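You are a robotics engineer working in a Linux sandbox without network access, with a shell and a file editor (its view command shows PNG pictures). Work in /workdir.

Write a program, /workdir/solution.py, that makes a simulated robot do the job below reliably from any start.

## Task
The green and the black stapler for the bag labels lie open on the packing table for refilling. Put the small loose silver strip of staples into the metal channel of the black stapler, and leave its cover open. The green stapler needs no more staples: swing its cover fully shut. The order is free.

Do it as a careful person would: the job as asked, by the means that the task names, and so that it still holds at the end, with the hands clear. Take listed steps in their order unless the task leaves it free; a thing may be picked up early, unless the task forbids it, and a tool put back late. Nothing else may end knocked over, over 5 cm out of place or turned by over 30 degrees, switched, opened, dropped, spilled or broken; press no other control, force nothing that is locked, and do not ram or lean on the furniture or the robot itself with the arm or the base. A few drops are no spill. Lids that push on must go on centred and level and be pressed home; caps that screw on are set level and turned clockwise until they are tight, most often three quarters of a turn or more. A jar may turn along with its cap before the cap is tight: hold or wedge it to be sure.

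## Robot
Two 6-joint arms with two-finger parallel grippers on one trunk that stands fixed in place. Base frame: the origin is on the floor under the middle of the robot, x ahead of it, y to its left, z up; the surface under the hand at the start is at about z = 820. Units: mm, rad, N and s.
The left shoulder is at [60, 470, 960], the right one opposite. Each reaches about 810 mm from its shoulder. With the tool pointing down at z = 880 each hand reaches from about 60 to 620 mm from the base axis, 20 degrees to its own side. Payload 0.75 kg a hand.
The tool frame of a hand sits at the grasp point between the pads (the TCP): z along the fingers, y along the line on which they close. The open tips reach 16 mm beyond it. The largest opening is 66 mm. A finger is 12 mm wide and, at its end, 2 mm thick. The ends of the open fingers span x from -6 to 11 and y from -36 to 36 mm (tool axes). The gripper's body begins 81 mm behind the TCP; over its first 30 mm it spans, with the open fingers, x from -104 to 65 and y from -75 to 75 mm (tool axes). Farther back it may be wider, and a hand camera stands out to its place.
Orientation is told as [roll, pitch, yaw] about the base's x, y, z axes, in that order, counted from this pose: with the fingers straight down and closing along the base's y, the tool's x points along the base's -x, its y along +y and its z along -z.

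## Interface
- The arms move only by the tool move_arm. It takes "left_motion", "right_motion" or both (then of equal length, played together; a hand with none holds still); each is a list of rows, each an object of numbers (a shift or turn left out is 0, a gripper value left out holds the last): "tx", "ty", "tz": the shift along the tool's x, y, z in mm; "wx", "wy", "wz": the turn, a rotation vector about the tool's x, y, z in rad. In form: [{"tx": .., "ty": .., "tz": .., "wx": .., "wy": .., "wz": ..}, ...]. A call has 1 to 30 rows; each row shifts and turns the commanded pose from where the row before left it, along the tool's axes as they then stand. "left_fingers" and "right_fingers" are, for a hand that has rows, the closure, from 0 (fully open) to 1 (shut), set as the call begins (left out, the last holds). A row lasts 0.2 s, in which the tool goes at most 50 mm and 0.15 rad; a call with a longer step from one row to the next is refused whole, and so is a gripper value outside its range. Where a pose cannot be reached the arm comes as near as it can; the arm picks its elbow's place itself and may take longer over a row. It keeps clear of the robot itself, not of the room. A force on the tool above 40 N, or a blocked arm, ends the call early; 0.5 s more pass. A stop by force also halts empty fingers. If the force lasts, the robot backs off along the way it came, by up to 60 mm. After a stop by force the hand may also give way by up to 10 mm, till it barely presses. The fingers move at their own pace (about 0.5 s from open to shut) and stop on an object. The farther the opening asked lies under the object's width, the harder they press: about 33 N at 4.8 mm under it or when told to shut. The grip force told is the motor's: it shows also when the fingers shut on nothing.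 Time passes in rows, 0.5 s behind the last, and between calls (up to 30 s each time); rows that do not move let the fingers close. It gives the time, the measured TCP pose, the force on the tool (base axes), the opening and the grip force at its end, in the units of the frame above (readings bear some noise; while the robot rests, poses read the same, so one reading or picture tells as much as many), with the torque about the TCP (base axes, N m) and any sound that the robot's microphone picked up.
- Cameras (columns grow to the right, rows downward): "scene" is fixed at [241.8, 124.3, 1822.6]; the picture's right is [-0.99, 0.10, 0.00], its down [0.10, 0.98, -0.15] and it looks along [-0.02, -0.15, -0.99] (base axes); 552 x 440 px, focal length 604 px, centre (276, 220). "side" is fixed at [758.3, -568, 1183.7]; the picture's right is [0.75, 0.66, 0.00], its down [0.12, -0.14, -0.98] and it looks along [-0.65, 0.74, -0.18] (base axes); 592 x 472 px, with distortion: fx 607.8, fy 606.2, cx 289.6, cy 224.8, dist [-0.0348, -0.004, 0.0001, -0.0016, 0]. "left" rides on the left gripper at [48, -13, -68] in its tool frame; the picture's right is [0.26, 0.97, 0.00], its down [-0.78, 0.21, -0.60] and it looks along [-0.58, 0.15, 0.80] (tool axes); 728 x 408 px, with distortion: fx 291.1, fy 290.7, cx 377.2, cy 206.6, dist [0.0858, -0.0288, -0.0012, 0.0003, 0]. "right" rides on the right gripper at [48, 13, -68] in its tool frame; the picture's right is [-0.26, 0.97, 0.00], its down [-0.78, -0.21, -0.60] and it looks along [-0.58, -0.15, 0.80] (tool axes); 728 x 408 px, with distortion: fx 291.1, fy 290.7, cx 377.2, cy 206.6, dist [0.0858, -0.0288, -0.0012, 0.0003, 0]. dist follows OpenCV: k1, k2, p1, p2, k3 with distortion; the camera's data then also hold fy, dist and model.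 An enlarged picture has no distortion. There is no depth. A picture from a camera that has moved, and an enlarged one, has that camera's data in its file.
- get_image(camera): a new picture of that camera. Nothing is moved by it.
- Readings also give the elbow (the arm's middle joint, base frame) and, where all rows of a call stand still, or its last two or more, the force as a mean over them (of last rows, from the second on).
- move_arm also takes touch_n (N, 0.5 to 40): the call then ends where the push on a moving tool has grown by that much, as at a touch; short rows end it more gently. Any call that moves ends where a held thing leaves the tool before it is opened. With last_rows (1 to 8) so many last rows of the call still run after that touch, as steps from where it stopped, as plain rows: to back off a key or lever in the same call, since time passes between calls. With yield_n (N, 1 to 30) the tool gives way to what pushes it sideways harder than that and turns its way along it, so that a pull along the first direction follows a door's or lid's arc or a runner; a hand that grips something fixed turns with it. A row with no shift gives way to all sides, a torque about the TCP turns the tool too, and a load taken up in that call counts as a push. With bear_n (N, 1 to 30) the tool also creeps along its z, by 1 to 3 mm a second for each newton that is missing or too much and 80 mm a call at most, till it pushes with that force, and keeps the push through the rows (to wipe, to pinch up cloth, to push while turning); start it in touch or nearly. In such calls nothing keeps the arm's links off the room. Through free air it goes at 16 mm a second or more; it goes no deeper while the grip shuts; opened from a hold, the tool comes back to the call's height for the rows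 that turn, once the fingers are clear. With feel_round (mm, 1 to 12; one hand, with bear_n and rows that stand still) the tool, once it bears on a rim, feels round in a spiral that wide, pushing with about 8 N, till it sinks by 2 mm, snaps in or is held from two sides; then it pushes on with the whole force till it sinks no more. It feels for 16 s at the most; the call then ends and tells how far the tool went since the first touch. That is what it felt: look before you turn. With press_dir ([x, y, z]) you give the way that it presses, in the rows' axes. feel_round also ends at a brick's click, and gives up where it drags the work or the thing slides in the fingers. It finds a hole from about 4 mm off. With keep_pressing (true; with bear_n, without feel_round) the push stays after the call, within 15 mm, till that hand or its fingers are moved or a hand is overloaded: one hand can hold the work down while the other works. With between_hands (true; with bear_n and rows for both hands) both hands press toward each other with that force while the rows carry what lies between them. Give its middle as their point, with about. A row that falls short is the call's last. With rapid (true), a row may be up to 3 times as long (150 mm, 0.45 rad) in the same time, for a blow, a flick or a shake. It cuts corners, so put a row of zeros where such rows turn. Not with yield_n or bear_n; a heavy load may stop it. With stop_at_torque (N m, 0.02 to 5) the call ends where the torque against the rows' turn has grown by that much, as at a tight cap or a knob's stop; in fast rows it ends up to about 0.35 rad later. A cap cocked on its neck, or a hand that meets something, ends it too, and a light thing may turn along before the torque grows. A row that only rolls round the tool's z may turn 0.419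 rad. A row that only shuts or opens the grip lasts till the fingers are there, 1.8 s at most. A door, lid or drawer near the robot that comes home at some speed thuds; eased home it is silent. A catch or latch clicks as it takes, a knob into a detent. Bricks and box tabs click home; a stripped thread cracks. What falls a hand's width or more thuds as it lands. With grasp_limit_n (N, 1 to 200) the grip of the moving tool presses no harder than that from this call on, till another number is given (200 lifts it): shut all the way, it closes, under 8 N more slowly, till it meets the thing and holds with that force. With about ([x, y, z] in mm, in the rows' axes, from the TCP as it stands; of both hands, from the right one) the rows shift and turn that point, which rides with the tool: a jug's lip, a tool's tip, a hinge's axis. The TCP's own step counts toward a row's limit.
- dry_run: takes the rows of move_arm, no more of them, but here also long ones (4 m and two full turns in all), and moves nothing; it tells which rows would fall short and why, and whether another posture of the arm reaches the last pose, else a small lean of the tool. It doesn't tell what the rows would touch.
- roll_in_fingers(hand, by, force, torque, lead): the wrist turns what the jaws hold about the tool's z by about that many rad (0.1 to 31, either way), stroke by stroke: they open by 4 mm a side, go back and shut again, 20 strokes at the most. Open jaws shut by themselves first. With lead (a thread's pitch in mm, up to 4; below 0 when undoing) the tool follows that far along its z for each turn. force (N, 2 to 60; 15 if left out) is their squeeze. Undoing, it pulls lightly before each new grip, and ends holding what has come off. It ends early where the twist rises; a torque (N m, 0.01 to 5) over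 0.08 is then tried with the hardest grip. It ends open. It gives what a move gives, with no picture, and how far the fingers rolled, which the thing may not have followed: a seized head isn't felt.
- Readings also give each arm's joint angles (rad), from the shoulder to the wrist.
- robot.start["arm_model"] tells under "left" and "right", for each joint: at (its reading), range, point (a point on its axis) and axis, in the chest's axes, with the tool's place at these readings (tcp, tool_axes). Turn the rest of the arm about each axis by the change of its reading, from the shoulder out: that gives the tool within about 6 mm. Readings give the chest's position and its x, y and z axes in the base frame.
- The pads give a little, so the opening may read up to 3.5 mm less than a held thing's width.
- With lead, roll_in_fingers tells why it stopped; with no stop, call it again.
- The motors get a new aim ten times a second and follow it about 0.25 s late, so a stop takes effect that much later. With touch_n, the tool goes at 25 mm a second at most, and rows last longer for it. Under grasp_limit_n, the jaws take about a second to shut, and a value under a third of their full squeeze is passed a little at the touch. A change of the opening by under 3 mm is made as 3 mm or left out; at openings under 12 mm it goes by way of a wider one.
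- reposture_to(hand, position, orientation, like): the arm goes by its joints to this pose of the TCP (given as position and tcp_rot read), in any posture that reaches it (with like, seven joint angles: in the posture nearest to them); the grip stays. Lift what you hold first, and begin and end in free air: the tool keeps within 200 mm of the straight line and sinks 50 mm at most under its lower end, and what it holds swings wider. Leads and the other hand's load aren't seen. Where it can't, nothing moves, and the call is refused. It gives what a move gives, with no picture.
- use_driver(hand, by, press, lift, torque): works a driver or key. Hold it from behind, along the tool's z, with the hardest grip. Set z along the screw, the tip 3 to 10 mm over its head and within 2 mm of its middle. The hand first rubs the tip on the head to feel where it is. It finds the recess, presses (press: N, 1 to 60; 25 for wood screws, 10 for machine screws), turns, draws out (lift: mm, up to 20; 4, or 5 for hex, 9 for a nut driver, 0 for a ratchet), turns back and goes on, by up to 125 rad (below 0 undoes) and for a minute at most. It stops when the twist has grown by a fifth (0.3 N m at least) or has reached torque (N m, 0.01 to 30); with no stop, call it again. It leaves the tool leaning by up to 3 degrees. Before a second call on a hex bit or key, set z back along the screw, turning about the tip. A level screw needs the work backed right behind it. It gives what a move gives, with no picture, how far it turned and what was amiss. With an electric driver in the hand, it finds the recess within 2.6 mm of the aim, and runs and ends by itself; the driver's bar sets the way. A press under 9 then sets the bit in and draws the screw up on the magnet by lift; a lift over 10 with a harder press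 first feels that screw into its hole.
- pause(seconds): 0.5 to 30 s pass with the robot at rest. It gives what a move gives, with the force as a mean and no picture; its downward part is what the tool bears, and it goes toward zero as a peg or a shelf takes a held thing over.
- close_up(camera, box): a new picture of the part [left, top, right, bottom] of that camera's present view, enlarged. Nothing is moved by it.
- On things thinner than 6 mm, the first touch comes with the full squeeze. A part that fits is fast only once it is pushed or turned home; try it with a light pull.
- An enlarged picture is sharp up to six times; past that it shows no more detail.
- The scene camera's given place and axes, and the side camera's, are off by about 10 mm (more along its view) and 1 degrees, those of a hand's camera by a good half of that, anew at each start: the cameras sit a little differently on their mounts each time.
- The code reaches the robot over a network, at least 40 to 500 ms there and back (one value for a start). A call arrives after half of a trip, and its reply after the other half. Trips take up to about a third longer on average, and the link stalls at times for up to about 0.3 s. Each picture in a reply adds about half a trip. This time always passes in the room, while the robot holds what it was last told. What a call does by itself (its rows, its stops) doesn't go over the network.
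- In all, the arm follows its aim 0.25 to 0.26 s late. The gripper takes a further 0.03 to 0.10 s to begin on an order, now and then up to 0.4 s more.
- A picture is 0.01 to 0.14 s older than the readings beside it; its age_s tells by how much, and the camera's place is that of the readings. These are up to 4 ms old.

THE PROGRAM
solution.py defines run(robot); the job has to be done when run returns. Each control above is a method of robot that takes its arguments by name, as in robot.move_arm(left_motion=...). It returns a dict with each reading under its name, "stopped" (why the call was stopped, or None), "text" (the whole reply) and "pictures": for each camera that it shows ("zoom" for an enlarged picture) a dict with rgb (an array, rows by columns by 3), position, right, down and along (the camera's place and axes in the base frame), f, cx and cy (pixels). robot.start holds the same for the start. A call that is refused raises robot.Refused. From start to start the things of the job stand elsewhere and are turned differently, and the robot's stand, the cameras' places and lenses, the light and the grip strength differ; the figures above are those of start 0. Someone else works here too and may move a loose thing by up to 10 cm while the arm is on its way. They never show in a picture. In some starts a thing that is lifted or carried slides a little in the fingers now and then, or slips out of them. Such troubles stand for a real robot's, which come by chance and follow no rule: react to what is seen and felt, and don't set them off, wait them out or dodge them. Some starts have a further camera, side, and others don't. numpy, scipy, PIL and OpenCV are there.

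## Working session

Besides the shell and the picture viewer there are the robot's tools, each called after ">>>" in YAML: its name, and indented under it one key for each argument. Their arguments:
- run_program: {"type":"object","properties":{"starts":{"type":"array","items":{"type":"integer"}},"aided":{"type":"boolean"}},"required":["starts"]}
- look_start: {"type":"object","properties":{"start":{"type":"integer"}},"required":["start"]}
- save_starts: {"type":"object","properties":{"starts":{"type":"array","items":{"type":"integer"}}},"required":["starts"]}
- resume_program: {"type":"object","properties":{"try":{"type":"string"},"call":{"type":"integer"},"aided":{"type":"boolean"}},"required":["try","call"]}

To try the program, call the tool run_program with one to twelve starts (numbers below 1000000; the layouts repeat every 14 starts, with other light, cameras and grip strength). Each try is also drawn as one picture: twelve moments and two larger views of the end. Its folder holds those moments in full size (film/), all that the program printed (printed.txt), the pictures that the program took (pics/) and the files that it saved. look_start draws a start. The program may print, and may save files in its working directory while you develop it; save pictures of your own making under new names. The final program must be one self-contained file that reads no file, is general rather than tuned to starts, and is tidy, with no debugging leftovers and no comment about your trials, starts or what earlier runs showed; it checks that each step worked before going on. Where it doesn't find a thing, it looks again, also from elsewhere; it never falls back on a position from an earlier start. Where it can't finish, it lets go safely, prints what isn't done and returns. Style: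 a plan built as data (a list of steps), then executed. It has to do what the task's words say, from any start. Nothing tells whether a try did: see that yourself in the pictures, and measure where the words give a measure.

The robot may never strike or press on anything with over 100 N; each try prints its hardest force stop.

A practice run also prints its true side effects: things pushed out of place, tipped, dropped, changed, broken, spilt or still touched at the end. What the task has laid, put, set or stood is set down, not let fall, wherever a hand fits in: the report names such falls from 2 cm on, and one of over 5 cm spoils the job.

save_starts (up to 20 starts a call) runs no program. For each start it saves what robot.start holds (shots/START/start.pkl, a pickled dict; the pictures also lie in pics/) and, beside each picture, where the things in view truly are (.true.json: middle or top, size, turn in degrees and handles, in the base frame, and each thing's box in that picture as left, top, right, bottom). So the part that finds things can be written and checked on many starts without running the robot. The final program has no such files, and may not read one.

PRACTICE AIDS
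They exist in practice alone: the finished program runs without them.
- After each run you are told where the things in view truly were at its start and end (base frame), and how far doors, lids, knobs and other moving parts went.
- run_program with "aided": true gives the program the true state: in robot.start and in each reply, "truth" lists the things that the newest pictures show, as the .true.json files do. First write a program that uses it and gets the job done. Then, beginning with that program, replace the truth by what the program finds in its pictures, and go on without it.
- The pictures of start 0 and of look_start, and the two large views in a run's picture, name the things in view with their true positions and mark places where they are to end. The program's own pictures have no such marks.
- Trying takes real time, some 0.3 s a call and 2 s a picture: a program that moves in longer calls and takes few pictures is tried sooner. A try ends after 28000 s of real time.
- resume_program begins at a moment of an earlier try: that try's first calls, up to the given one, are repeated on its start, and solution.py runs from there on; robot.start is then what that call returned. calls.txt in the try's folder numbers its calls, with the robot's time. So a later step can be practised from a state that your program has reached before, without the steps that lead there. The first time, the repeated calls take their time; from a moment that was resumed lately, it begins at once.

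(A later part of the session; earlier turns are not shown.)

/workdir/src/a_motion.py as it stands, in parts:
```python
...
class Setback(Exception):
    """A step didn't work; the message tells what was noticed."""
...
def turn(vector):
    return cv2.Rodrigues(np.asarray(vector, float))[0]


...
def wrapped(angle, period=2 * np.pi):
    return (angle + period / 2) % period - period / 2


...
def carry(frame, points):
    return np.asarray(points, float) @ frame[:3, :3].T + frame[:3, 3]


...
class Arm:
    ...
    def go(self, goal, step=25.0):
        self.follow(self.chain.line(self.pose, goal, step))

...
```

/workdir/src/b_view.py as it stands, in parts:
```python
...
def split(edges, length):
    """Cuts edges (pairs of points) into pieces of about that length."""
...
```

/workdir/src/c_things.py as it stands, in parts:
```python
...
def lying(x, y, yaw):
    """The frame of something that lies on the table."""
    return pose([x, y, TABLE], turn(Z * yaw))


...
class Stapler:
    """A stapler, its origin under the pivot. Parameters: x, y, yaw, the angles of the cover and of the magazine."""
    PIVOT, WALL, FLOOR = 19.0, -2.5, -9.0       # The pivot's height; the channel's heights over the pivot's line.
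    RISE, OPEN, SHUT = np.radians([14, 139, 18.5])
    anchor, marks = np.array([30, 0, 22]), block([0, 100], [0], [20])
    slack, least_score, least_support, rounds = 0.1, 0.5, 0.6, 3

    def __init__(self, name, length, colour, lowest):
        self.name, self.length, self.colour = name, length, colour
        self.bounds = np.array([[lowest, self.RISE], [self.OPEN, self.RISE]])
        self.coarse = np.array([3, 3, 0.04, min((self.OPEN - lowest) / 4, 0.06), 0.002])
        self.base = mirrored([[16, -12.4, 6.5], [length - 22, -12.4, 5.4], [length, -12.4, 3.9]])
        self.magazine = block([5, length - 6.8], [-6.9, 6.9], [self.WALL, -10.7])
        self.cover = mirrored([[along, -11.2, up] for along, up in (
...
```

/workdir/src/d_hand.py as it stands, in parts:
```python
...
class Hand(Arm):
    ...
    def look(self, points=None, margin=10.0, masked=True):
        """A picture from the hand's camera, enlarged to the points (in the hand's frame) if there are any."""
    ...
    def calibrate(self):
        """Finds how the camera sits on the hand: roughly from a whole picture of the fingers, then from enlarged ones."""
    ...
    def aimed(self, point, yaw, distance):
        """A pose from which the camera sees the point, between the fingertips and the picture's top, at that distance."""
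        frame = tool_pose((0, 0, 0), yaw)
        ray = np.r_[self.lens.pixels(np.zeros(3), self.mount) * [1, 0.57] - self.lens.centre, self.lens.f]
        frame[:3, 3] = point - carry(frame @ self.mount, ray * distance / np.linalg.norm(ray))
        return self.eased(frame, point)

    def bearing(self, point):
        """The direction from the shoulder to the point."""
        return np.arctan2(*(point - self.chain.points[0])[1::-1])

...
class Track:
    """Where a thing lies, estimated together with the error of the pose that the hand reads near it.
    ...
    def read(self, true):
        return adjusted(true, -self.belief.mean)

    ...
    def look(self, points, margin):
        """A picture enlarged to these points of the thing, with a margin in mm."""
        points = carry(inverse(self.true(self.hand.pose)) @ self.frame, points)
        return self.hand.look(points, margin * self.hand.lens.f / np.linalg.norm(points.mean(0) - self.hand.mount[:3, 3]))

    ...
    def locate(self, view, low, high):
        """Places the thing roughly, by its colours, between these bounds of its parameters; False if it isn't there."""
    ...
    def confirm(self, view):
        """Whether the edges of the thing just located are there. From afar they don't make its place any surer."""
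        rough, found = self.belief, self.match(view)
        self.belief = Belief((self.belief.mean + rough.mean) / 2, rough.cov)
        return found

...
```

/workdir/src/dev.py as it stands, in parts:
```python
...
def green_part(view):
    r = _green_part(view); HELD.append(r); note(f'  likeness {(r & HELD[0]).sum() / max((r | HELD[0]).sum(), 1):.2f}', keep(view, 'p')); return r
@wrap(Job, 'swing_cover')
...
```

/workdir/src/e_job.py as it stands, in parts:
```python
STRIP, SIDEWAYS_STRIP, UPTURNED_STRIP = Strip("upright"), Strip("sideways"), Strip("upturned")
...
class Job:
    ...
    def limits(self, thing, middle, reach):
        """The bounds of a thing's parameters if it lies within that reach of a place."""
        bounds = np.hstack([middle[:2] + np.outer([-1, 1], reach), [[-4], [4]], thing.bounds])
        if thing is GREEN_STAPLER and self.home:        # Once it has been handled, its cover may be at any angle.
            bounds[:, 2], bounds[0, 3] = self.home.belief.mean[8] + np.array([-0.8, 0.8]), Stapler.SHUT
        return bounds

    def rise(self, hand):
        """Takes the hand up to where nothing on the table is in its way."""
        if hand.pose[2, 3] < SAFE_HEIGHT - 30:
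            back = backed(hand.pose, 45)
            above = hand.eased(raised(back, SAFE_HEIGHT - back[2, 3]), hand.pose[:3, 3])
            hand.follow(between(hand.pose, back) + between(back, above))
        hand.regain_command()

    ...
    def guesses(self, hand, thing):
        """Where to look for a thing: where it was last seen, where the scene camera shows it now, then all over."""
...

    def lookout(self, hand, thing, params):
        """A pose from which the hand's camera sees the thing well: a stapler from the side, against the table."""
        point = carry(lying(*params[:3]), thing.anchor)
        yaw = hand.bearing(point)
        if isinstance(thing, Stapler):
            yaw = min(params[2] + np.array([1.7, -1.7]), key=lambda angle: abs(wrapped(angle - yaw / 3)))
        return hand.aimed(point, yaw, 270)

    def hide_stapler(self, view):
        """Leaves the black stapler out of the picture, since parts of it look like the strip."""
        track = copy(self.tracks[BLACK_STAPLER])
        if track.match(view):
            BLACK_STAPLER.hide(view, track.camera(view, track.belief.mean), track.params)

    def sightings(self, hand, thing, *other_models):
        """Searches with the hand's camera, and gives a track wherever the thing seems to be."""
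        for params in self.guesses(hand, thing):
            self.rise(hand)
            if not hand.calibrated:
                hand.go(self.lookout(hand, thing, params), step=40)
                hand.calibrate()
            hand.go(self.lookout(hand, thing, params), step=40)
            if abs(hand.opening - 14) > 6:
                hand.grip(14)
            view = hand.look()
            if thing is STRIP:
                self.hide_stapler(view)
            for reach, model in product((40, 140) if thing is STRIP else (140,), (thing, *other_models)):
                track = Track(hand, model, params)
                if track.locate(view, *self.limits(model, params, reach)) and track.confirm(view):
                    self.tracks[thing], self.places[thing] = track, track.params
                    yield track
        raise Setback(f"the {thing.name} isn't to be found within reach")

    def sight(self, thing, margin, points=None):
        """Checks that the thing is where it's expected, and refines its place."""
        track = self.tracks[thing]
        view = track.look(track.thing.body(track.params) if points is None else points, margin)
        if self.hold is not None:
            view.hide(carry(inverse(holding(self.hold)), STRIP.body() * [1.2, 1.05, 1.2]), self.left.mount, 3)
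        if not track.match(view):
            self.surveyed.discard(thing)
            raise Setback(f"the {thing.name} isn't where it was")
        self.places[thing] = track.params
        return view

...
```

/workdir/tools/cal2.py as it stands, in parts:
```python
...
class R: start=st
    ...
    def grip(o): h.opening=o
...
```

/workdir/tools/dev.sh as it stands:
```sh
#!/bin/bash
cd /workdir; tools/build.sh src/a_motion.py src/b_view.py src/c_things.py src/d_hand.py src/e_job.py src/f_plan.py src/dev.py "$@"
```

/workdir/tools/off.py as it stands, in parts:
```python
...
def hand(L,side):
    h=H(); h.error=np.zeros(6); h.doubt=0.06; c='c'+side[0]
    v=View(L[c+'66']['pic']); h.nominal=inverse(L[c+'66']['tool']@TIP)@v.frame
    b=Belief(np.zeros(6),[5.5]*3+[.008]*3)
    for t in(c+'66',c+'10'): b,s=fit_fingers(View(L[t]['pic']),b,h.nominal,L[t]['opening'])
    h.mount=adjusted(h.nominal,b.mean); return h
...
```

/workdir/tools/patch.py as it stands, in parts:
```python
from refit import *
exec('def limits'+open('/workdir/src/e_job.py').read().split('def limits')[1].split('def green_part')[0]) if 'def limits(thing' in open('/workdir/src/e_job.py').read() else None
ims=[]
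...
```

View /workdir/view/m.png

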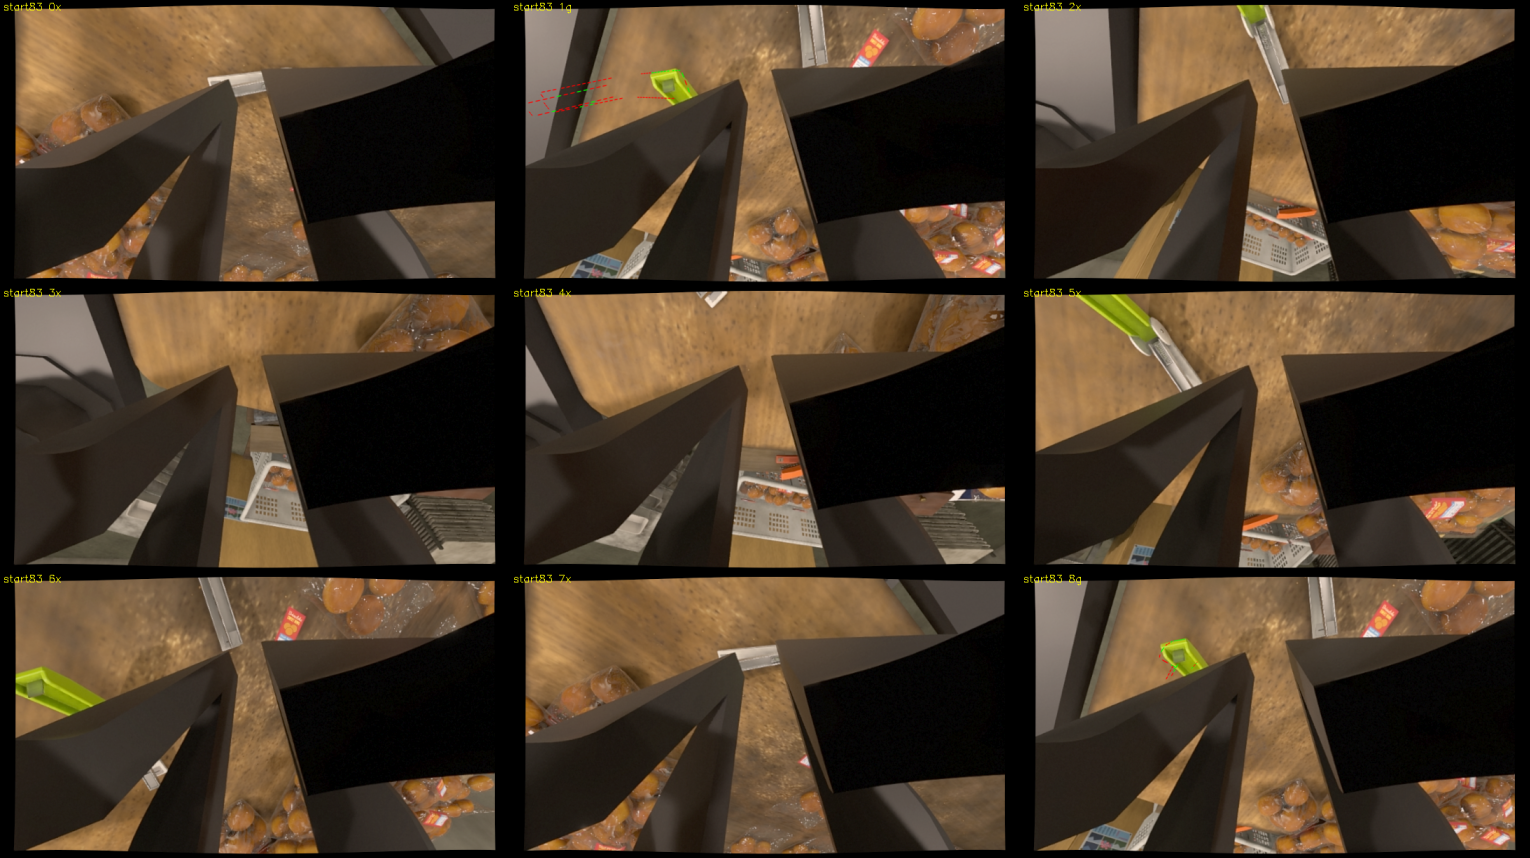

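```bash
cd /workdir && python3 - <<'EOF'
import glob,re
import numpy as np
rv=[];sc=[]
for f in sorted(glob.glob('runs/03[3489]*/dev.txt')):
    if 'start83' in f: continue
    L=open(f).read().split('\n')
    for a,b in zip(L,L[1:]):
        if b.startswith('  spot g') and 'likeness' in a: rv.append((float(b.split()[2]),f[5:16]))
    for i,a in enumerate(L):
        if a.startswith('> overview'): sc+=[(float(L[i+k].split()[2]),f[5:16],L[i+k].split()[1]) for k in (2,3) if 'spot' in L[i+k]]
print(len(rv),sorted(rv)[:10]); print(len(sc),sorted(sc)[:10])
p='src/e_job.py'; s=open(p).read()
old=s[s.index('    def lookout(self'):s.index('    def hide_stapler')]
new='''    def lookout(self, hand, thing, params, shift=0.0):
        """A pose from which the hand's camera sees the thing well: a stapler from the side, against the table."""
        point = carry(lying(*params[:3]), thing.anchor)
        yaw = hand.bearing(point)
        if isinstance(thing, Stapler):
            yaw = min(params[2] + np.array([1.7, -1.7]), key=lambda angle: abs(wrapped(angle - yaw / 3)))
        return hand.aimed(point + turn(Z * yaw) @ X * shift, yaw, 270)

'''
s=s.replace(old,new)
old=s[s.index('    def sightings(self'):s.index('    def sight(self')]
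new='''    def look_for(self, hand, thing, params, shift):
        """A picture from the hand's camera of the place where the thing may be, or of one that much farther ahead."""
        self.rise(hand)
        if not hand.calibrated:
            hand.go(self.lookout(hand, thing, params), step=40)
            hand.calibrate()
        hand.go(self.lookout(hand, thing, params, shift), step=40)
        if abs(hand.opening - 14) > 6:
            hand.grip(14)
        view = hand.look()
        if thing is STRIP:
            self.hide_stapler(view)
        return view

    def sightings(self, hand, thing, *other_models):
        """Searches with the hand's camera, and gives a track wherever the thing seems to be."""
        for params in self.guesses(hand, thing):
            for shift in (0, 40, -40):      # The fingers hide much of each picture.
                view = self.look_for(hand, thing, params, shift)
                for reach, model in product((40, 140) if thing is STRIP else (140,), (thing, *other_models)):
                    track = Track(hand, model, params)
                    if track.locate(view, *self.limits(model, params, reach)) and track.confirm(view):
                        self.tracks[thing], self.places[thing] = track, track.params
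                        yield track
        raise Setback(f"the {thing.name} isn't to be found within reach")

'''
s=s.replace(old,new); open(p,'w').write(s)
EOF
```

```text
82 [(0.8, '033_start64'), (0.82, '039_start99'), (0.87, '039_start81'), (0.87, '039_start95'), (0.88, '034_start67'), (0.88, '034_start68'), (0.88, '034_start71'), (0.88, '038_start81'), (0.88, '039_start86'), (0.89, '034_start75')]
88 [(0.86, '034_start76', 'b'), (0.89, '034_start78', 'b'), (0.94, '033_start64', 'b'), (0.95, '034_start69', 'b'), (0.97, '038_start87', 'b'), (0.98, '038_start85', 'b'), (0.99, '034_start77', 'b'), (0.99, '038_start82', 'b'), (0.99, '038_start86', 'b'), (0.99, '039_start86', 'b')]
```

```bash
cd /workdir && sed -i 's/slack, least_score, least_support, rounds = 0.1, 0.5, 0.6, 3/slack, least_score, least_support, rounds = 0.1, 0.6, 0.6, 3/' src/c_things.py && grep -n "rounds =" src/c_things.py && tools/dev.sh
```

```text
48:    coarse, least_score, least_support, rounds = np.array([1.5, 1.5, 0.08]), 0.55, 0.7, 1
86:    slack, least_score, least_support, rounds = 0.1, 0.6, 0.6, 3
```

>>> run_program:
  starts: [83]

```text
start 83: the program ran to its end; ended at 249 s after 142 calls; force stops 0; side effects: none; picture: runs/041_start83/film.png
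truly, at the start (base frame, mm): staple strip middle [266.0, 259.0, 822.0], turned -109.0 degrees; black stapler staple channel top [382.0, 28.0, 848.0], turned -45.0 degrees; green stapler cover middle [300.0, -120.0, 865.0], turned to 125.0 degrees (shut 4.0, open 125.0); black stapler cover middle [295.0, 115.0, 872.0], turned to 125.0 degrees (shut 4.0, open 125.0); black stapler magazine middle [372.0, 38.0, 845.0], turned to 14.0 degrees (shut 14.0, open 0.0); green stapler magazine middle [365.0, -185.0, 843.0], turned to 14.0 degrees (shut 14.0, open 0.0); black stapler middle [369.0, 41.0, 835.0], turned -45.0 degrees; green stapler middle [362.0, -182.0, 835.0], turned -45.0 degrees; paper label middle [482.0, 48.0, 820.0], its own corners [[470.0, 16.0, 820.0], [500.0, 19.0, 820.0], [494.0, 80.0, 820.0], [464.0, 77.0, 820.0]], 100% lying open; sweet bun middle [514.0, 131.0, 839.0]; sweet bun middle [513.0, 188.0, 838.0]; sweet bun middle [571.0, 129.0, 839.0]; open film bag middle [571.0, 157.0, 835.0]; sweet bun middle [571.0, 187.0, 839.0]; paper label middle [493.0, 305.0, 821.0], its own corners [[492.0, 339.0, 821.0], [465.0, 325.0, 821.0], [494.0, 270.0, 820.0], [521.0, 285.0, 820.0]], 100% lying open; paper label middle [532.0, 262.0, 821.0], its own corners [[498.0, 258.0, 821.0], [514.0, 233.0, 820.0], [566.0, 266.0, 820.0], [550.0, 291.0, 821.0]], 100% lying open
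truly, at the end (base frame, mm): staple strip middle [376.0, 34.0, 848.0], turned -42.0 degrees; black stapler staple channel top [382.0, 28.0, 848.0], turned -45.0 degrees; green stapler cover middle [361.0, -179.0, 863.0], turned to 4.5 degrees (shut 4.0, open 125.0); paper label middle [486.0, 368.0, 820.0], its own corners [[452.0, 365.0, 820.0], [467.0, 339.0, 820.0], [520.0, 370.0, 820.0], [505.0, 396.0, 820.0]], 100% lying open; sweet bun middle [560.0, 542.0, 839.0]; sweet bun middle [553.0, 600.0, 839.0]; paper label middle [490.0, 350.0, 820.0], its own corners [[457.0, 341.0, 820.0], [476.0, 318.0, 820.0], [523.0, 358.0, 820.0], [504.0, 381.0, 821.0]], 100% lying open; sweet bun middle [497.0, 719.0, 839.0]; paper label middle [482.0, 322.0, 820.0], its own corners [[475.0, 356.0, 821.0], [451.0, 337.0, 820.0], [489.0, 288.0, 820.0], [513.0, 307.0, 820.0]], 100% lying open; paper label middle [498.0, 326.0, 821.0], its own corners [[502.0, 292.0, 821.0], [527.0, 308.0, 821.0], [494.0, 360.0, 821.0], [469.0, 344.0, 821.0]], 100% lying open; paper label middle [518.0, 332.0, 820.0], its own corners [[518.0, 297.0, 820.0], [545.0, 311.0, 820.0], [518.0, 366.0, 821.0], [491.0, 353.0, 821.0]], 100% lying open; paper label middle [493.0, 305.0, 821.0], its own corners [[492.0, 339.0, 821.0], [465.0, 325.0, 821.0], [494.0, 270.0, 820.0], [521.0, 285.0, 820.0]], 100% lying open; sweet bun middle [616.0, 547.0, 839.0]; paper label middle [508.0, 296.0, 821.0], its own corners [[475.0, 285.0, 821.0], [496.0, 264.0, 820.0], [541.0, 307.0, 820.0], [520.0, 328.0, 821.0]], 100% lying open; open film bag middle [614.0, 577.0, 835.0]; sweet bun middle [609.0, 605.0, 838.0]
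truly, parts that move: green stapler cover turns from 4 (shut) to 125 (open) degrees: 125 at the start, 4.5 to 125 on the way, 4.5 at the end; black stapler cover turns from 4 (shut) to 125 (open) degrees: 125 at the start, 125 to 125 on the way, 125 at the end; black stapler magazine turns from 14 (shut) to 0 (open) degrees: 14 at the start, 14 to 14 on the way, 14 at the end; green stapler magazine turns from 14 (shut) to 0 (open) degrees: 14 at the start, 14 to 14 on the way, 14 at the end
Done: shut the green stapler
Done: put the strip into the black stapler
```

```bash
cd /workdir && rm -rf old/src_041 && cp -r src old/src_041
```

```text
(no output)
```

>>> run_program:
  starts: [100,101,102,103,104,105,106,107,108,109,110,111]

```text
start 100: the program ran to its end; ended at 213 s after 154 calls; force stops 0; side effects: none; picture: runs/042_start100/film.png
truly, at the start (base frame, mm): staple strip middle [319.0, 237.0, 822.0], turned -21.0 degrees; black stapler staple channel top [382.0, 28.0, 848.0], turned -45.0 degrees; green stapler cover middle [300.0, -120.0, 865.0], turned to 125.0 degrees (shut 4.0, open 125.0); black stapler cover middle [295.0, 115.0, 872.0], turned to 125.0 degrees (shut 4.0, open 125.0); green stapler magazine middle [365.0, -185.0, 843.0], turned to 14.0 degrees (shut 14.0, open 0.0); green stapler middle [362.0, -182.0, 835.0], turned -45.0 degrees; black stapler magazine middle [372.0, 38.0, 845.0], turned to 14.0 degrees (shut 14.0, open 0.0); black stapler middle [369.0, 41.0, 835.0], turned -45.0 degrees; paper label middle [482.0, 48.0, 820.0], its own corners [[470.0, 16.0, 820.0], [500.0, 19.0, 820.0], [494.0, 80.0, 820.0], [464.0, 77.0, 820.0]], 100% lying open; sweet bun middle [514.0, 131.0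, 839.0]; sweet bun middle [513.0, 188.0, 838.0]; sweet bun middle [571.0, 129.0, 839.0]; open film bag middle [571.0, 157.0, 835.0]; sweet bun middle [571.0, 187.0, 839.0]; labelled bun bag middle [588.0, -322.0, 856.0], turned -120.0 degrees; paper label middle [493.0, 305.0, 821.0], its own corners [[492.0, 339.0, 821.0], [465.0, 325.0, 821.0], [494.0, 270.0, 820.0], [521.0, 285.0, 820.0]], 100% lying open
truly, at the end (base frame, mm): staple strip middle [378.0, 32.0, 849.0], turned -46.0 degrees; black stapler staple channel top [381.0, 28.0, 848.0], turned -45.0 degrees; green stapler cover middle [364.0, -173.0, 863.0], turned to 4.5 degrees (shut 4.0, open 125.0); paper label middle [486.0, 368.0, 820.0], its own corners [[452.0, 365.0, 820.0], [467.0, 339.0, 820.0], [520.0, 370.0, 820.0], [505.0, 396.0, 820.0]], 100% lying open; sweet bun middle [560.0, 542.0, 839.0]; sweet bun middle [553.0, 600.0, 839.0]; paper label middle [490.0, 350.0, 820.0], its own corners [[457.0, 341.0, 820.0], [476.0, 318.0, 820.0], [523.0, 358.0, 820.0], [504.0, 381.0, 821.0]], 100% lying open; paper label middle [482.0, 322.0, 820.0], its own corners [[475.0, 356.0, 821.0], [451.0, 337.0, 820.0], [489.0, 288.0, 820.0], [513.0, 307.0, 820.0]], 100% lying open; paper label middle [498.0, 326.0, 821.0], its own corners [[502.0, 292.0, 821.0], [527.0, 308.0, 821.0], [494.0, 360.0, 821.0], [469.0, 344.0, 821.0]], 100% lying open; paper label middle [518.0, 332.0, 820.0], its own corners [[518.0, 297.0, 820.0], [545.0, 311.0, 820.0], [518.0, 366.0, 821.0], [491.0, 353.0, 821.0]], 100% lying open; paper label middle [493.0, 305.0, 821.0], its own corners [[492.0, 339.0, 821.0], [465.0, 325.0, 821.0], [494.0, 270.0, 820.0], [521.0, 285.0, 820.0]], 100% lying open; sweet bun middle [616.0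, 547.0, 839.0]; open film bag middle [614.0, 577.0, 835.0]; paper label middle [508.0, 296.0, 821.0], its own corners [[475.0, 285.0, 821.0], [496.0, 264.0, 820.0], [541.0, 307.0, 820.0], [520.0, 328.0, 821.0]], 100% lying open; foil wrapper middle [418.0, -514.0, 708.0], its own corners [[369.0, -487.0, 700.0], [379.0, -553.0, 700.0], [467.0, -535.0, 701.0], [459.0, -477.0, 700.0]], 90% lying open; paper label middle [526.0, 278.0, 821.0], its own corners [[493.0, 269.0, 821.0], [512.0, 246.0, 820.0], [559.0, 286.0, 820.0], [540.0, 309.0, 821.0]], 100% lying open
truly, parts that move: green stapler cover turns from 4 (shut) to 125 (open) degrees: 125 at the start, 4.5 to 125 on the way, 4.5 at the end; black stapler cover turns from 4 (shut) to 125 (open) degrees: 125 at the start, 125 to 125 on the way, 125 at the end; green stapler magazine turns from 14 (shut) to 0 (open) degrees: 14 at the start, 14 to 14 on the way, 14 at the end; black stapler magazine turns from 14 (shut) to 0 (open) degrees: 14 at the start, 13.3 to 14 on the way, 14 at the end
Done: shut the green stapler
Done: put the strip into the black stapler

start 101: the program ran to its end; ended at 225 s after 131 calls; force stops 0; side effects: none; picture: runs/042_start101/film.png
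truly, at the start (base frame, mm): staple strip middle [446.0, 44.0, 822.0], turned 143.0 degrees; black stapler staple channel top [432.0, -22.0, 848.0], turned -45.0 degrees; green stapler cover middle [350.0, -170.0, 865.0], turned to 125.0 degrees (shut 4.0, open 125.0); black stapler cover middle [345.0, 65.0, 872.0], turned to 125.0 degrees (shut 4.0, open 125.0); black stapler magazine middle [422.0, -12.0, 845.0], turned to 14.0 degrees (shut 14.0, open 0.0); green stapler magazine middle [415.0, -235.0, 843.0], turned to 14.0 degrees (shut 14.0, open 0.0); black stapler middle [419.0, -9.0, 835.0], turned -45.0 degrees; green stapler middle [412.0, -232.0, 835.0], turned -45.0 degrees; paper label middle [532.0, -2.0, 820.0], its own corners [[520.0, -34.0, 820.0], [550.0, -31.0, 820.0], [544.0, 30.0, 820.0], [514.0, 27.0, 820.0]], 100% lying open; sweet bun middle [564.0, 81.0, 839.0]; sweet bun middle [563.0, 138.0, 838.0]; sweet bun middle [621.0, 79.0, 839.0]; open film bag middle [621.0, 108.0, 835.0]; labelled bun bag middle [638.0, -372.0, 856.0], turned -120.0 degrees; paper label middle [543.0, 255.0, 821.0], its own corners [[542.0, 289.0, 821.0], [515.0, 275.0, 821.0], [544.0, 221.0, 820.0], [571.0, 235.0, 820.0]], 100% lying open; sweet bun middle [621.0, 137.0, 839.0]
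truly, at the end (base frame, mm): staple strip middle [429.0, -20.0, 850.0], turned 135.0 degrees; black stapler staple channel top [432.0, -22.0, 848.0], turned -45.0 degrees; green stapler cover middle [421.0, -219.0, 863.0], turned to 4.5 degrees (shut 4.0, open 125.0); green stapler magazine middle [425.0, -223.0, 843.0], turned to 14.0 degrees (shut 14.0, open 0.0); paper label middle [536.0, 318.0, 820.0], its own corners [[502.0, 315.0, 820.0], [517.0, 290.0, 820.0], [570.0, 321.0, 820.0], [555.0, 346.0, 820.0]], 100% lying open; green stapler middle [422.0, -220.0, 835.0], turned -44.0 degrees; paper label middle [540.0, 300.0, 820.0], its own corners [[507.0, 292.0, 820.0], [526.0, 269.0, 820.0], [573.0, 308.0, 820.0], [554.0, 331.0, 821.0]], 100% lying open
truly, parts that move: green stapler cover turns from 4 (shut) to 125 (open) degrees: 125 at the start, 4.5 to 125 on the way, 4.5 at the end; black stapler cover turns from 4 (shut) to 125 (open) degrees: 125 at the start, 125 to 125 on the way, 125 at the end; black stapler magazine turns from 14 (shut) to 0 (open) degrees: 14 at the start, 14 to 14 on the way, 14 at the end; green stapler magazine turns from 14 (shut) to 0 (open) degrees: 14 at the start, 14 to 14 on the way, 14 at the end
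Done: shut the green stapler
Done: put the strip into the black stapler

start 102: the program ran to its end; ended at 190 s after 128 calls; force stops 0; side effects: none; picture: runs/042_start102/film.png
truly, at the start (base frame, mm): staple strip middle [343.0, 351.0, 822.0], turned -25.0 degrees; black stapler staple channel top [382.0, 28.0, 848.0], turned -45.0 degrees; green stapler cover middle [300.0, -120.0, 865.0], turned to 125.0 degrees (shut 4.0, open 125.0); black stapler cover middle [295.0, 115.0, 872.0], turned to 125.0 degrees (shut 4.0, open 125.0); black stapler magazine middle [372.0, 38.0, 845.0], turned to 14.0 degrees (shut 14.0, open 0.0); green stapler magazine middle [365.0, -185.0, 843.0], turned to 14.0 degrees (shut 14.0, open 0.0); black stapler middle [369.0, 41.0, 835.0], turned -45.0 degrees; green stapler middle [362.0, -182.0, 835.0], turned -45.0 degrees; paper label middle [482.0, 48.0, 820.0], its own corners [[470.0, 16.0, 820.0], [500.0, 19.0, 820.0], [494.0, 80.0, 820.0], [464.0, 77.0, 820.0]], 100% lying open; sweet bun middle [514.0, 131.0, 839.0]; sweet bun middle [513.0, 188.0, 838.0]; sweet bun middle [571.0, 129.0, 839.0]; open film bag middle [571.0, 157.0, 835.0]; sweet bun middle [571.0, 187.0, 839.0]; paper label middle [493.0, 305.0, 821.0], its own corners [[492.0, 339.0, 821.0], [465.0, 325.0, 821.0], [494.0, 270.0, 820.0], [521.0, 285.0, 820.0]], 100% lying open; paper label middle [532.0, 262.0, 821.0], its own corners [[498.0, 258.0, 821.0], [514.0, 233.0, 820.0], [566.0, 266.0, 820.0], [550.0, 291.0, 821.0]], 100% lying open
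truly, at the end (base frame, mm): staple strip middle [377.0, 33.0, 849.0], turned -43.0 degrees; black stapler staple channel top [382.0, 28.0, 848.0], turned -45.0 degrees; green stapler cover middle [347.0, -170.0, 863.0], turned to 4.5 degrees (shut 4.0, open 125.0); sweet bun middle [560.0, 542.0, 839.0]; paper label middle [486.0, 368.0, 820.0], its own corners [[452.0, 365.0, 820.0], [467.0, 339.0, 820.0], [520.0, 370.0, 820.0], [505.0, 396.0, 820.0]], 100% lying open; sweet bun middle [553.0, 600.0, 839.0]; paper label middle [490.0, 350.0, 820.0], its own corners [[457.0, 341.0, 820.0], [476.0, 318.0, 820.0], [523.0, 358.0, 820.0], [504.0, 381.0, 821.0]], 100% lying open; sweet bun middle [497.0, 719.0, 839.0]; paper label middle [482.0, 322.0, 820.0], its own corners [[475.0, 356.0, 821.0], [451.0, 337.0, 820.0], [489.0, 288.0, 820.0], [513.0, 307.0, 820.0]], 100% lying open; paper label middle [498.0, 326.0, 821.0], its own corners [[502.0, 292.0, 821.0], [527.0, 308.0, 821.0], [494.0, 360.0, 821.0], [469.0, 344.0, 821.0]], 100% lying open; paper label middle [518.0, 332.0, 820.0], its own corners [[518.0, 297.0, 820.0], [545.0, 311.0, 820.0], [518.0, 366.0, 821.0], [491.0, 353.0, 821.0]], 100% lying open; paper label middle [493.0, 305.0, 821.0], its own corners [[492.0, 339.0, 821.0], [465.0, 325.0, 821.0], [494.0, 270.0, 820.0], [521.0, 285.0, 820.0]], 100% lying open; open film bag middle [614.0, 577.0, 835.0]; sweet bun middle [616.0, 547.0, 839.0]; sweet bun middle [609.0, 605.0, 838.0]; sweet bun middle [554.0, 720.0, 839.0]
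truly, parts that move: green stapler cover turns from 4 (shut) to 125 (open) degrees: 125 at the start, 4.3 to 125 on the way, 4.5 at the end; black stapler cover turns from 4 (shut) to 125 (open) degrees: 125 at the start, 125 to 125 on the way, 125 at the end; black stapler magazine turns from 14 (shut) to 0 (open) degrees: 14 at the start, 14 to 14 on the way, 14 at the end; green stapler magazine turns from 14 (shut) to 0 (open) degrees: 14 at the start, 12.6 to 14 on the way, 14 at the end
Done: shut the green stapler
Done: put the strip into the black stapler

start 103: the program ran to its end; ended at 227 s after 155 calls; force stops 0; side effects: none; picture: runs/042_start103/film.png
truly, at the start (base frame, mm): staple strip middle [366.0, 218.0, 822.0], turned -89.0 degrees; black stapler staple channel top [382.0, 28.0, 848.0], turned -45.0 degrees; green stapler cover middle [300.0, -120.0, 865.0], turned to 125.0 degrees (shut 4.0, open 125.0); black stapler cover middle [295.0, 115.0, 872.0], turned to 125.0 degrees (shut 4.0, open 125.0); green stapler magazine middle [365.0, -185.0, 843.0], turned to 14.0 degrees (shut 14.0, open 0.0); black stapler magazine middle [372.0, 38.0, 845.0], turned to 14.0 degrees (shut 14.0, open 0.0); green stapler middle [362.0, -182.0, 835.0], turned -45.0 degrees; black stapler middle [369.0, 41.0, 835.0], turned -45.0 degrees; paper label middle [482.0, 48.0, 820.0], its own corners [[470.0, 16.0, 820.0], [500.0, 19.0, 820.0], [494.0, 80.0, 820.0], [464.0, 77.0, 820.0]], 100% lying open; sweet bun middle [514.0, 131.0, 839.0]; sweet bun middle [513.0, 188.0, 838.0]; sweet bun middle [571.0, 129.0, 839.0]; open film bag middle [571.0, 158.0, 835.0]; labelled bun bag middle [588.0, -322.0, 856.0], turned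 -120.0 degrees; sweet bun middle [571.0, 187.0, 839.0]; labelled bun bag middle [689.0, -255.0, 948.0], turned 5.0 degrees
truly, at the end (base frame, mm): staple strip middle [376.0, 32.0, 849.0], turned -45.0 degrees; black stapler staple channel top [382.0, 28.0, 848.0], turned -45.0 degrees; green stapler cover middle [348.0, -171.0, 863.0], turned to 4.5 degrees (shut 4.0, open 125.0); paper label middle [486.0, 368.0, 820.0], its own corners [[452.0, 365.0, 820.0], [467.0, 340.0, 820.0], [520.0, 371.0, 820.0], [505.0, 396.0, 820.0]], 100% lying open; sweet bun middle [560.0, 542.0, 839.0]; paper label middle [490.0, 350.0, 820.0], its own corners [[457.0, 342.0, 820.0], [476.0, 319.0, 820.0], [523.0, 358.0, 820.0], [504.0, 381.0, 821.0]], 100% lying open; paper label middle [482.0, 322.0, 820.0], its own corners [[475.0, 356.0, 821.0], [451.0, 337.0, 820.0], [489.0, 288.0, 820.0], [513.0, 307.0, 820.0]], 100% lying open; paper label middle [498.0, 326.0, 821.0], its own corners [[502.0, 292.0, 821.0], [527.0, 308.0, 821.0], [494.0, 360.0, 821.0], [469.0, 344.0, 821.0]], 100% lying open; paper label middle [518.0, 332.0, 820.0], its own corners [[518.0, 298.0, 820.0], [545.0, 311.0, 820.0], [518.0, 366.0, 821.0], [491.0, 353.0, 821.0]], 100% lying open; paper label middle [493.0, 305.0, 821.0], its own corners [[492.0, 339.0, 821.0], [465.0, 325.0, 821.0], [494.0, 271.0, 820.0], [521.0, 285.0, 820.0]], 100% lying open; open film bag middle [614.0, 577.0, 835.0]; sweet bun middle [616.0, 547.0, 839.0]; paper label middle [508.0, 296.0, 821.0], its own corners [[475.0, 285.0, 821.0], [496.0, 264.0, 820.0], [541.0, 307.0, 820.0], [520.0, 328.0, 821.0]], 100% lying open; foil wrapper middle [418.0, -514.0, 708.0], its own corners [[369.0, -487.0, 700.0], [379.0, -553.0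, 700.0], [467.0, -535.0, 701.0], [459.0, -477.0, 700.0]], 90% lying open; paper label middle [526.0, 278.0, 821.0], its own corners [[493.0, 270.0, 821.0], [512.0, 247.0, 820.0], [559.0, 286.0, 820.0], [540.0, 309.0, 821.0]], 100% lying open; labelled bun bag middle [588.0, -322.0, 856.0], turned -120.0 degrees
truly, parts that move: green stapler cover turns from 4 (shut) to 125 (open) degrees: 125 at the start, 4.5 to 125 on the way, 4.5 at the end; black stapler cover turns from 4 (shut) to 125 (open) degrees: 125 at the start, 125 to 125 on the way, 125 at the end; green stapler magazine turns from 14 (shut) to 0 (open) degrees: 14 at the start, 14 to 14 on the way, 14 at the end; black stapler magazine turns from 14 (shut) to 0 (open) degrees: 14 at the start, 14 to 14 on the way, 14 at the end
pick_strip: the strip of staples isn't where it was
Done: shut the green stapler
Done: put the strip into the black stapler

start 104: the program ran to its end; ended at 214 s after 131 calls; force stops 0; side effects: none; picture: runs/042_start104/film.png
truly, at the start (base frame, mm): staple strip middle [335.0, 316.0, 822.0], turned -80.0 degrees; black stapler staple channel top [382.0, 28.0, 848.0], turned -45.0 degrees; green stapler cover middle [300.0, -120.0, 865.0], turned to 125.0 degrees (shut 4.0, open 125.0); black stapler cover middle [295.0, 115.0, 872.0], turned to 125.0 degrees (shut 4.0, open 125.0); black stapler magazine middle [372.0, 38.0, 845.0], turned to 14.0 degrees (shut 14.0, open 0.0); black stapler middle [369.0, 41.0, 835.0], turned -45.0 degrees; green stapler magazine middle [365.0, -185.0, 843.0], turned to 14.0 degrees (shut 14.0, open 0.0); green stapler middle [362.0, -182.0, 835.0], turned -45.0 degrees; paper label middle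 [482.0, 48.0, 820.0], its own corners [[470.0, 16.0, 820.0], [500.0, 19.0, 820.0], [494.0, 80.0, 820.0], [464.0, 77.0, 820.0]], 100% lying open; sweet bun middle [514.0, 131.0, 839.0]; sweet bun middle [513.0, 188.0, 838.0]; sweet bun middle [571.0, 129.0, 839.0]; open film bag middle [571.0, 157.0, 835.0]; sweet bun middle [571.0, 187.0, 839.0]; paper label middle [493.0, 305.0, 821.0], its own corners [[492.0, 339.0, 821.0], [465.0, 325.0, 821.0], [494.0, 270.0, 820.0], [521.0, 285.0, 820.0]], 100% lying open; paper label middle [532.0, 262.0, 821.0], its own corners [[498.0, 258.0, 821.0], [514.0, 233.0, 820.0], [566.0, 266.0, 820.0], [550.0, 291.0, 821.0]], 100% lying open
truly, at the end (base frame, mm): staple strip middle [377.0, 32.0, 849.0], turned -44.0 degrees; black stapler staple channel top [382.0, 28.0, 848.0], turned -45.0 degrees; green stapler cover middle [366.0, -178.0, 863.0], turned to 4.5 degrees (shut 4.0, open 125.0); paper label middle [486.0, 368.0, 820.0], its own corners [[452.0, 365.0, 820.0], [467.0, 339.0, 820.0], [520.0, 370.0, 820.0], [505.0, 396.0, 820.0]], 100% lying open; sweet bun middle [560.0, 542.0, 839.0]; sweet bun middle [553.0, 600.0, 839.0]; paper label middle [490.0, 350.0, 820.0], its own corners [[457.0, 341.0, 820.0], [476.0, 318.0, 820.0], [523.0, 358.0, 820.0], [504.0, 381.0, 821.0]], 100% lying open; paper label middle [482.0, 322.0, 820.0], its own corners [[475.0, 356.0, 821.0], [451.0, 337.0, 820.0], [489.0, 288.0, 820.0], [513.0, 307.0, 820.0]], 100% lying open; paper label middle [498.0, 326.0, 821.0], its own corners [[502.0, 292.0, 821.0], [527.0, 308.0, 821.0], [494.0, 360.0, 821.0], [469.0, 344.0, 821.0]], 100% lying open; paper label middle [518.0, 332.0, 820.0], its own corners [[518.0, 297.0, 820.0], [545.0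, 311.0, 820.0], [518.0, 366.0, 821.0], [491.0, 353.0, 821.0]], 100% lying open; paper label middle [493.0, 305.0, 821.0], its own corners [[492.0, 339.0, 821.0], [465.0, 325.0, 821.0], [494.0, 270.0, 820.0], [521.0, 285.0, 820.0]], 100% lying open; sweet bun middle [616.0, 547.0, 839.0]; open film bag middle [614.0, 577.0, 835.0]; paper label middle [508.0, 296.0, 821.0], its own corners [[475.0, 285.0, 821.0], [496.0, 264.0, 820.0], [541.0, 307.0, 820.0], [520.0, 328.0, 821.0]], 100% lying open; sweet bun middle [609.0, 605.0, 838.0]; foil wrapper middle [418.0, -514.0, 708.0], its own corners [[369.0, -487.0, 700.0], [379.0, -553.0, 700.0], [467.0, -535.0, 701.0], [459.0, -477.0, 700.0]], 90% lying open
truly, parts that move: green stapler cover turns from 4 (shut) to 125 (open) degrees: 125 at the start, 4.5 to 125 on the way, 4.5 at the end; black stapler cover turns from 4 (shut) to 125 (open) degrees: 125 at the start, 125 to 125 on the way, 125 at the end; black stapler magazine turns from 14 (shut) to 0 (open) degrees: 14 at the start, 13.3 to 14 on the way, 14 at the end; green stapler magazine turns from 14 (shut) to 0 (open) degrees: 14 at the start, 14 to 14 on the way, 14 at the end
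Done: shut the green stapler
Done: put the strip into the black stapler

start 105: the program ran to its end; ended at 177 s after 128 calls; force stops 0; side effects: none; picture: runs/042_start105/film.png
truly, at the start (base frame, mm): staple strip middle [438.0, 27.0, 822.0], turned 31.0 degrees; black stapler staple channel top [432.0, -72.0, 848.0], turned -45.0 degrees; green stapler cover middle [350.0, -220.0, 865.0], turned to 125.0 degrees (shut 4.0, open 125.0); green stapler magazine middle [415.0, -285.0, 843.0], turned to 14.0 degrees (shut 14.0, open 0.0); green stapler middle [412.0, -282.0, 835.0], turned -45.0 degrees; sweet bun middle [547.0, 619.0, 839.0]; black stapler magazine middle [422.0, -62.0, 845.0], turned to 14.0 degrees (shut 14.0, open 0.0); sweet bun middle [603.0, 500.0, 839.0]; sweet bun middle [610.0, 442.0, 839.0]
truly, at the end (base frame, mm): staple strip middle [421.0, -59.0, 846.0], turned 135.0 degrees; black stapler staple channel top [432.0, -72.0, 848.0], turned -45.0 degrees; green stapler cover middle [383.0, -282.0, 863.0], turned to 4.5 degrees (shut 4.0, open 125.0); green stapler magazine middle [387.0, -286.0, 843.0], turned to 14.0 degrees (shut 14.0, open 0.0); sweet bun middle [547.0, 619.0, 839.0]; green stapler middle [384.0, -284.0, 835.0], turned -42.0 degrees; sweet bun middle [547.0, 676.0, 839.0]; sweet bun middle [603.0, 500.0, 839.0]; sweet bun middle [610.0, 442.0, 839.0]; open film bag middle [577.0, 677.0, 835.0]; label drawer middle [462.0, 560.0, 725.0], slid to 0.0 (shut 0.0, open 300.0); sweet bun middle [604.0, 620.0, 839.0]; sweet bun middle [604.0, 677.0, 839.0]; labelled bun bag middle [638.0, -422.0, 856.0], turned -120.0 degrees
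truly, parts that move: green stapler cover turns from 4 (shut) to 125 (open) degrees: 125 at the start, 4.5 to 125 on the way, 4.5 at the end; green stapler magazine turns from 14 (shut) to 0 (open) degrees: 14 at the start, 14 to 14 on the way, 14 at the end; black stapler magazine turns from 14 (shut) to 0 (open) degrees: 14 at the start, 14 to 14 on the way, 14 at the end; label drawer slides from 0 (shut) to 300 (open) mm: 0 at the start, 0 to 0 on the way, 0 at the end; black stapler cover turns from 4 (shut) to 125 (open) degrees: 125 at the start, 125 to 125 on the way, 125 at the end; staple drawer slides from 0 (shut) to 300 (open) mm: 0 at the start, 0 to 0 on the way, 0 at the end
Done: shut the green stapler
Done: put the strip into the black stapler

start 106: the program ran to its end; ended at 191 s after 143 calls; force stops 0; side effects: none; picture: runs/042_start106/film.png
truly, at the start (base frame, mm): staple strip middle [314.0, 198.0, 822.0], turned 78.0 degrees; black stapler staple channel top [432.0, -72.0, 848.0], turned -45.0 degrees; green stapler cover middle [350.0, -220.0, 865.0], turned to 125.0 degrees (shut 4.0, open 125.0); green stapler magazine middle [415.0, -285.0, 843.0], turned to 14.0 degrees (shut 14.0, open 0.0); green stapler middle [412.0, -282.0, 835.0], turned -45.0 degrees; sweet bun middle [603.0, 500.0, 839.0]; sweet bun middle [547.0, 619.0, 839.0]; sweet bun middle [610.0, 442.0, 839.0]; black stapler magazine middle [422.0, -62.0, 845.0], turned to 14.0 degrees (shut 14.0, open 0.0); black stapler cover middle [345.0, 15.0, 872.0], turned to 125.0 degrees (shut 4.0, open 125.0); black stapler middle [419.0, -59.0, 835.0], turned -45.0 degrees; sweet bun middle [547.0, 676.0, 839.0]; sweet bun middle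 [604.0, 620.0, 839.0]; sweet bun middle [659.0, 505.0, 838.0]; paper label middle [536.0, 268.0, 820.0], its own corners [[502.0, 265.0, 820.0], [517.0, 239.0, 820.0], [570.0, 270.0, 820.0], [555.0, 296.0, 820.0]], 100% lying open; open film bag middle [664.0, 477.0, 835.0]
truly, at the end (base frame, mm): staple strip middle [428.0, -69.0, 849.0], turned 135.0 degrees; black stapler staple channel top [432.0, -72.0, 848.0], turned -45.0 degrees; green stapler cover middle [419.0, -280.0, 863.0], turned to 4.5 degrees (shut 4.0, open 125.0); green stapler magazine middle [424.0, -284.0, 843.0], turned to 14.0 degrees (shut 14.0, open 0.0); green stapler middle [421.0, -281.0, 835.0], turned -46.0 degrees; sweet bun middle [610.0, 442.0, 839.0]; labelled bun bag middle [638.0, -422.0, 856.0], turned -120.0 degrees
truly, parts that move: green stapler cover turns from 4 (shut) to 125 (open) degrees: 125 at the start, 4.5 to 125 on the way, 4.5 at the end; green stapler magazine turns from 14 (shut) to 0 (open) degrees: 14 at the start, 14 to 14 on the way, 14 at the end; black stapler magazine turns from 14 (shut) to 0 (open) degrees: 14 at the start, 14 to 14 on the way, 14 at the end; black stapler cover turns from 4 (shut) to 125 (open) degrees: 125 at the start, 125 to 125 on the way, 125 at the end
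Done: shut the green stapler
Done: put the strip into the black stapler

start 107: the program ran to its end; ended at 269 s after 160 calls; force stops 0; side effects: none; picture: runs/042_start107/film.png
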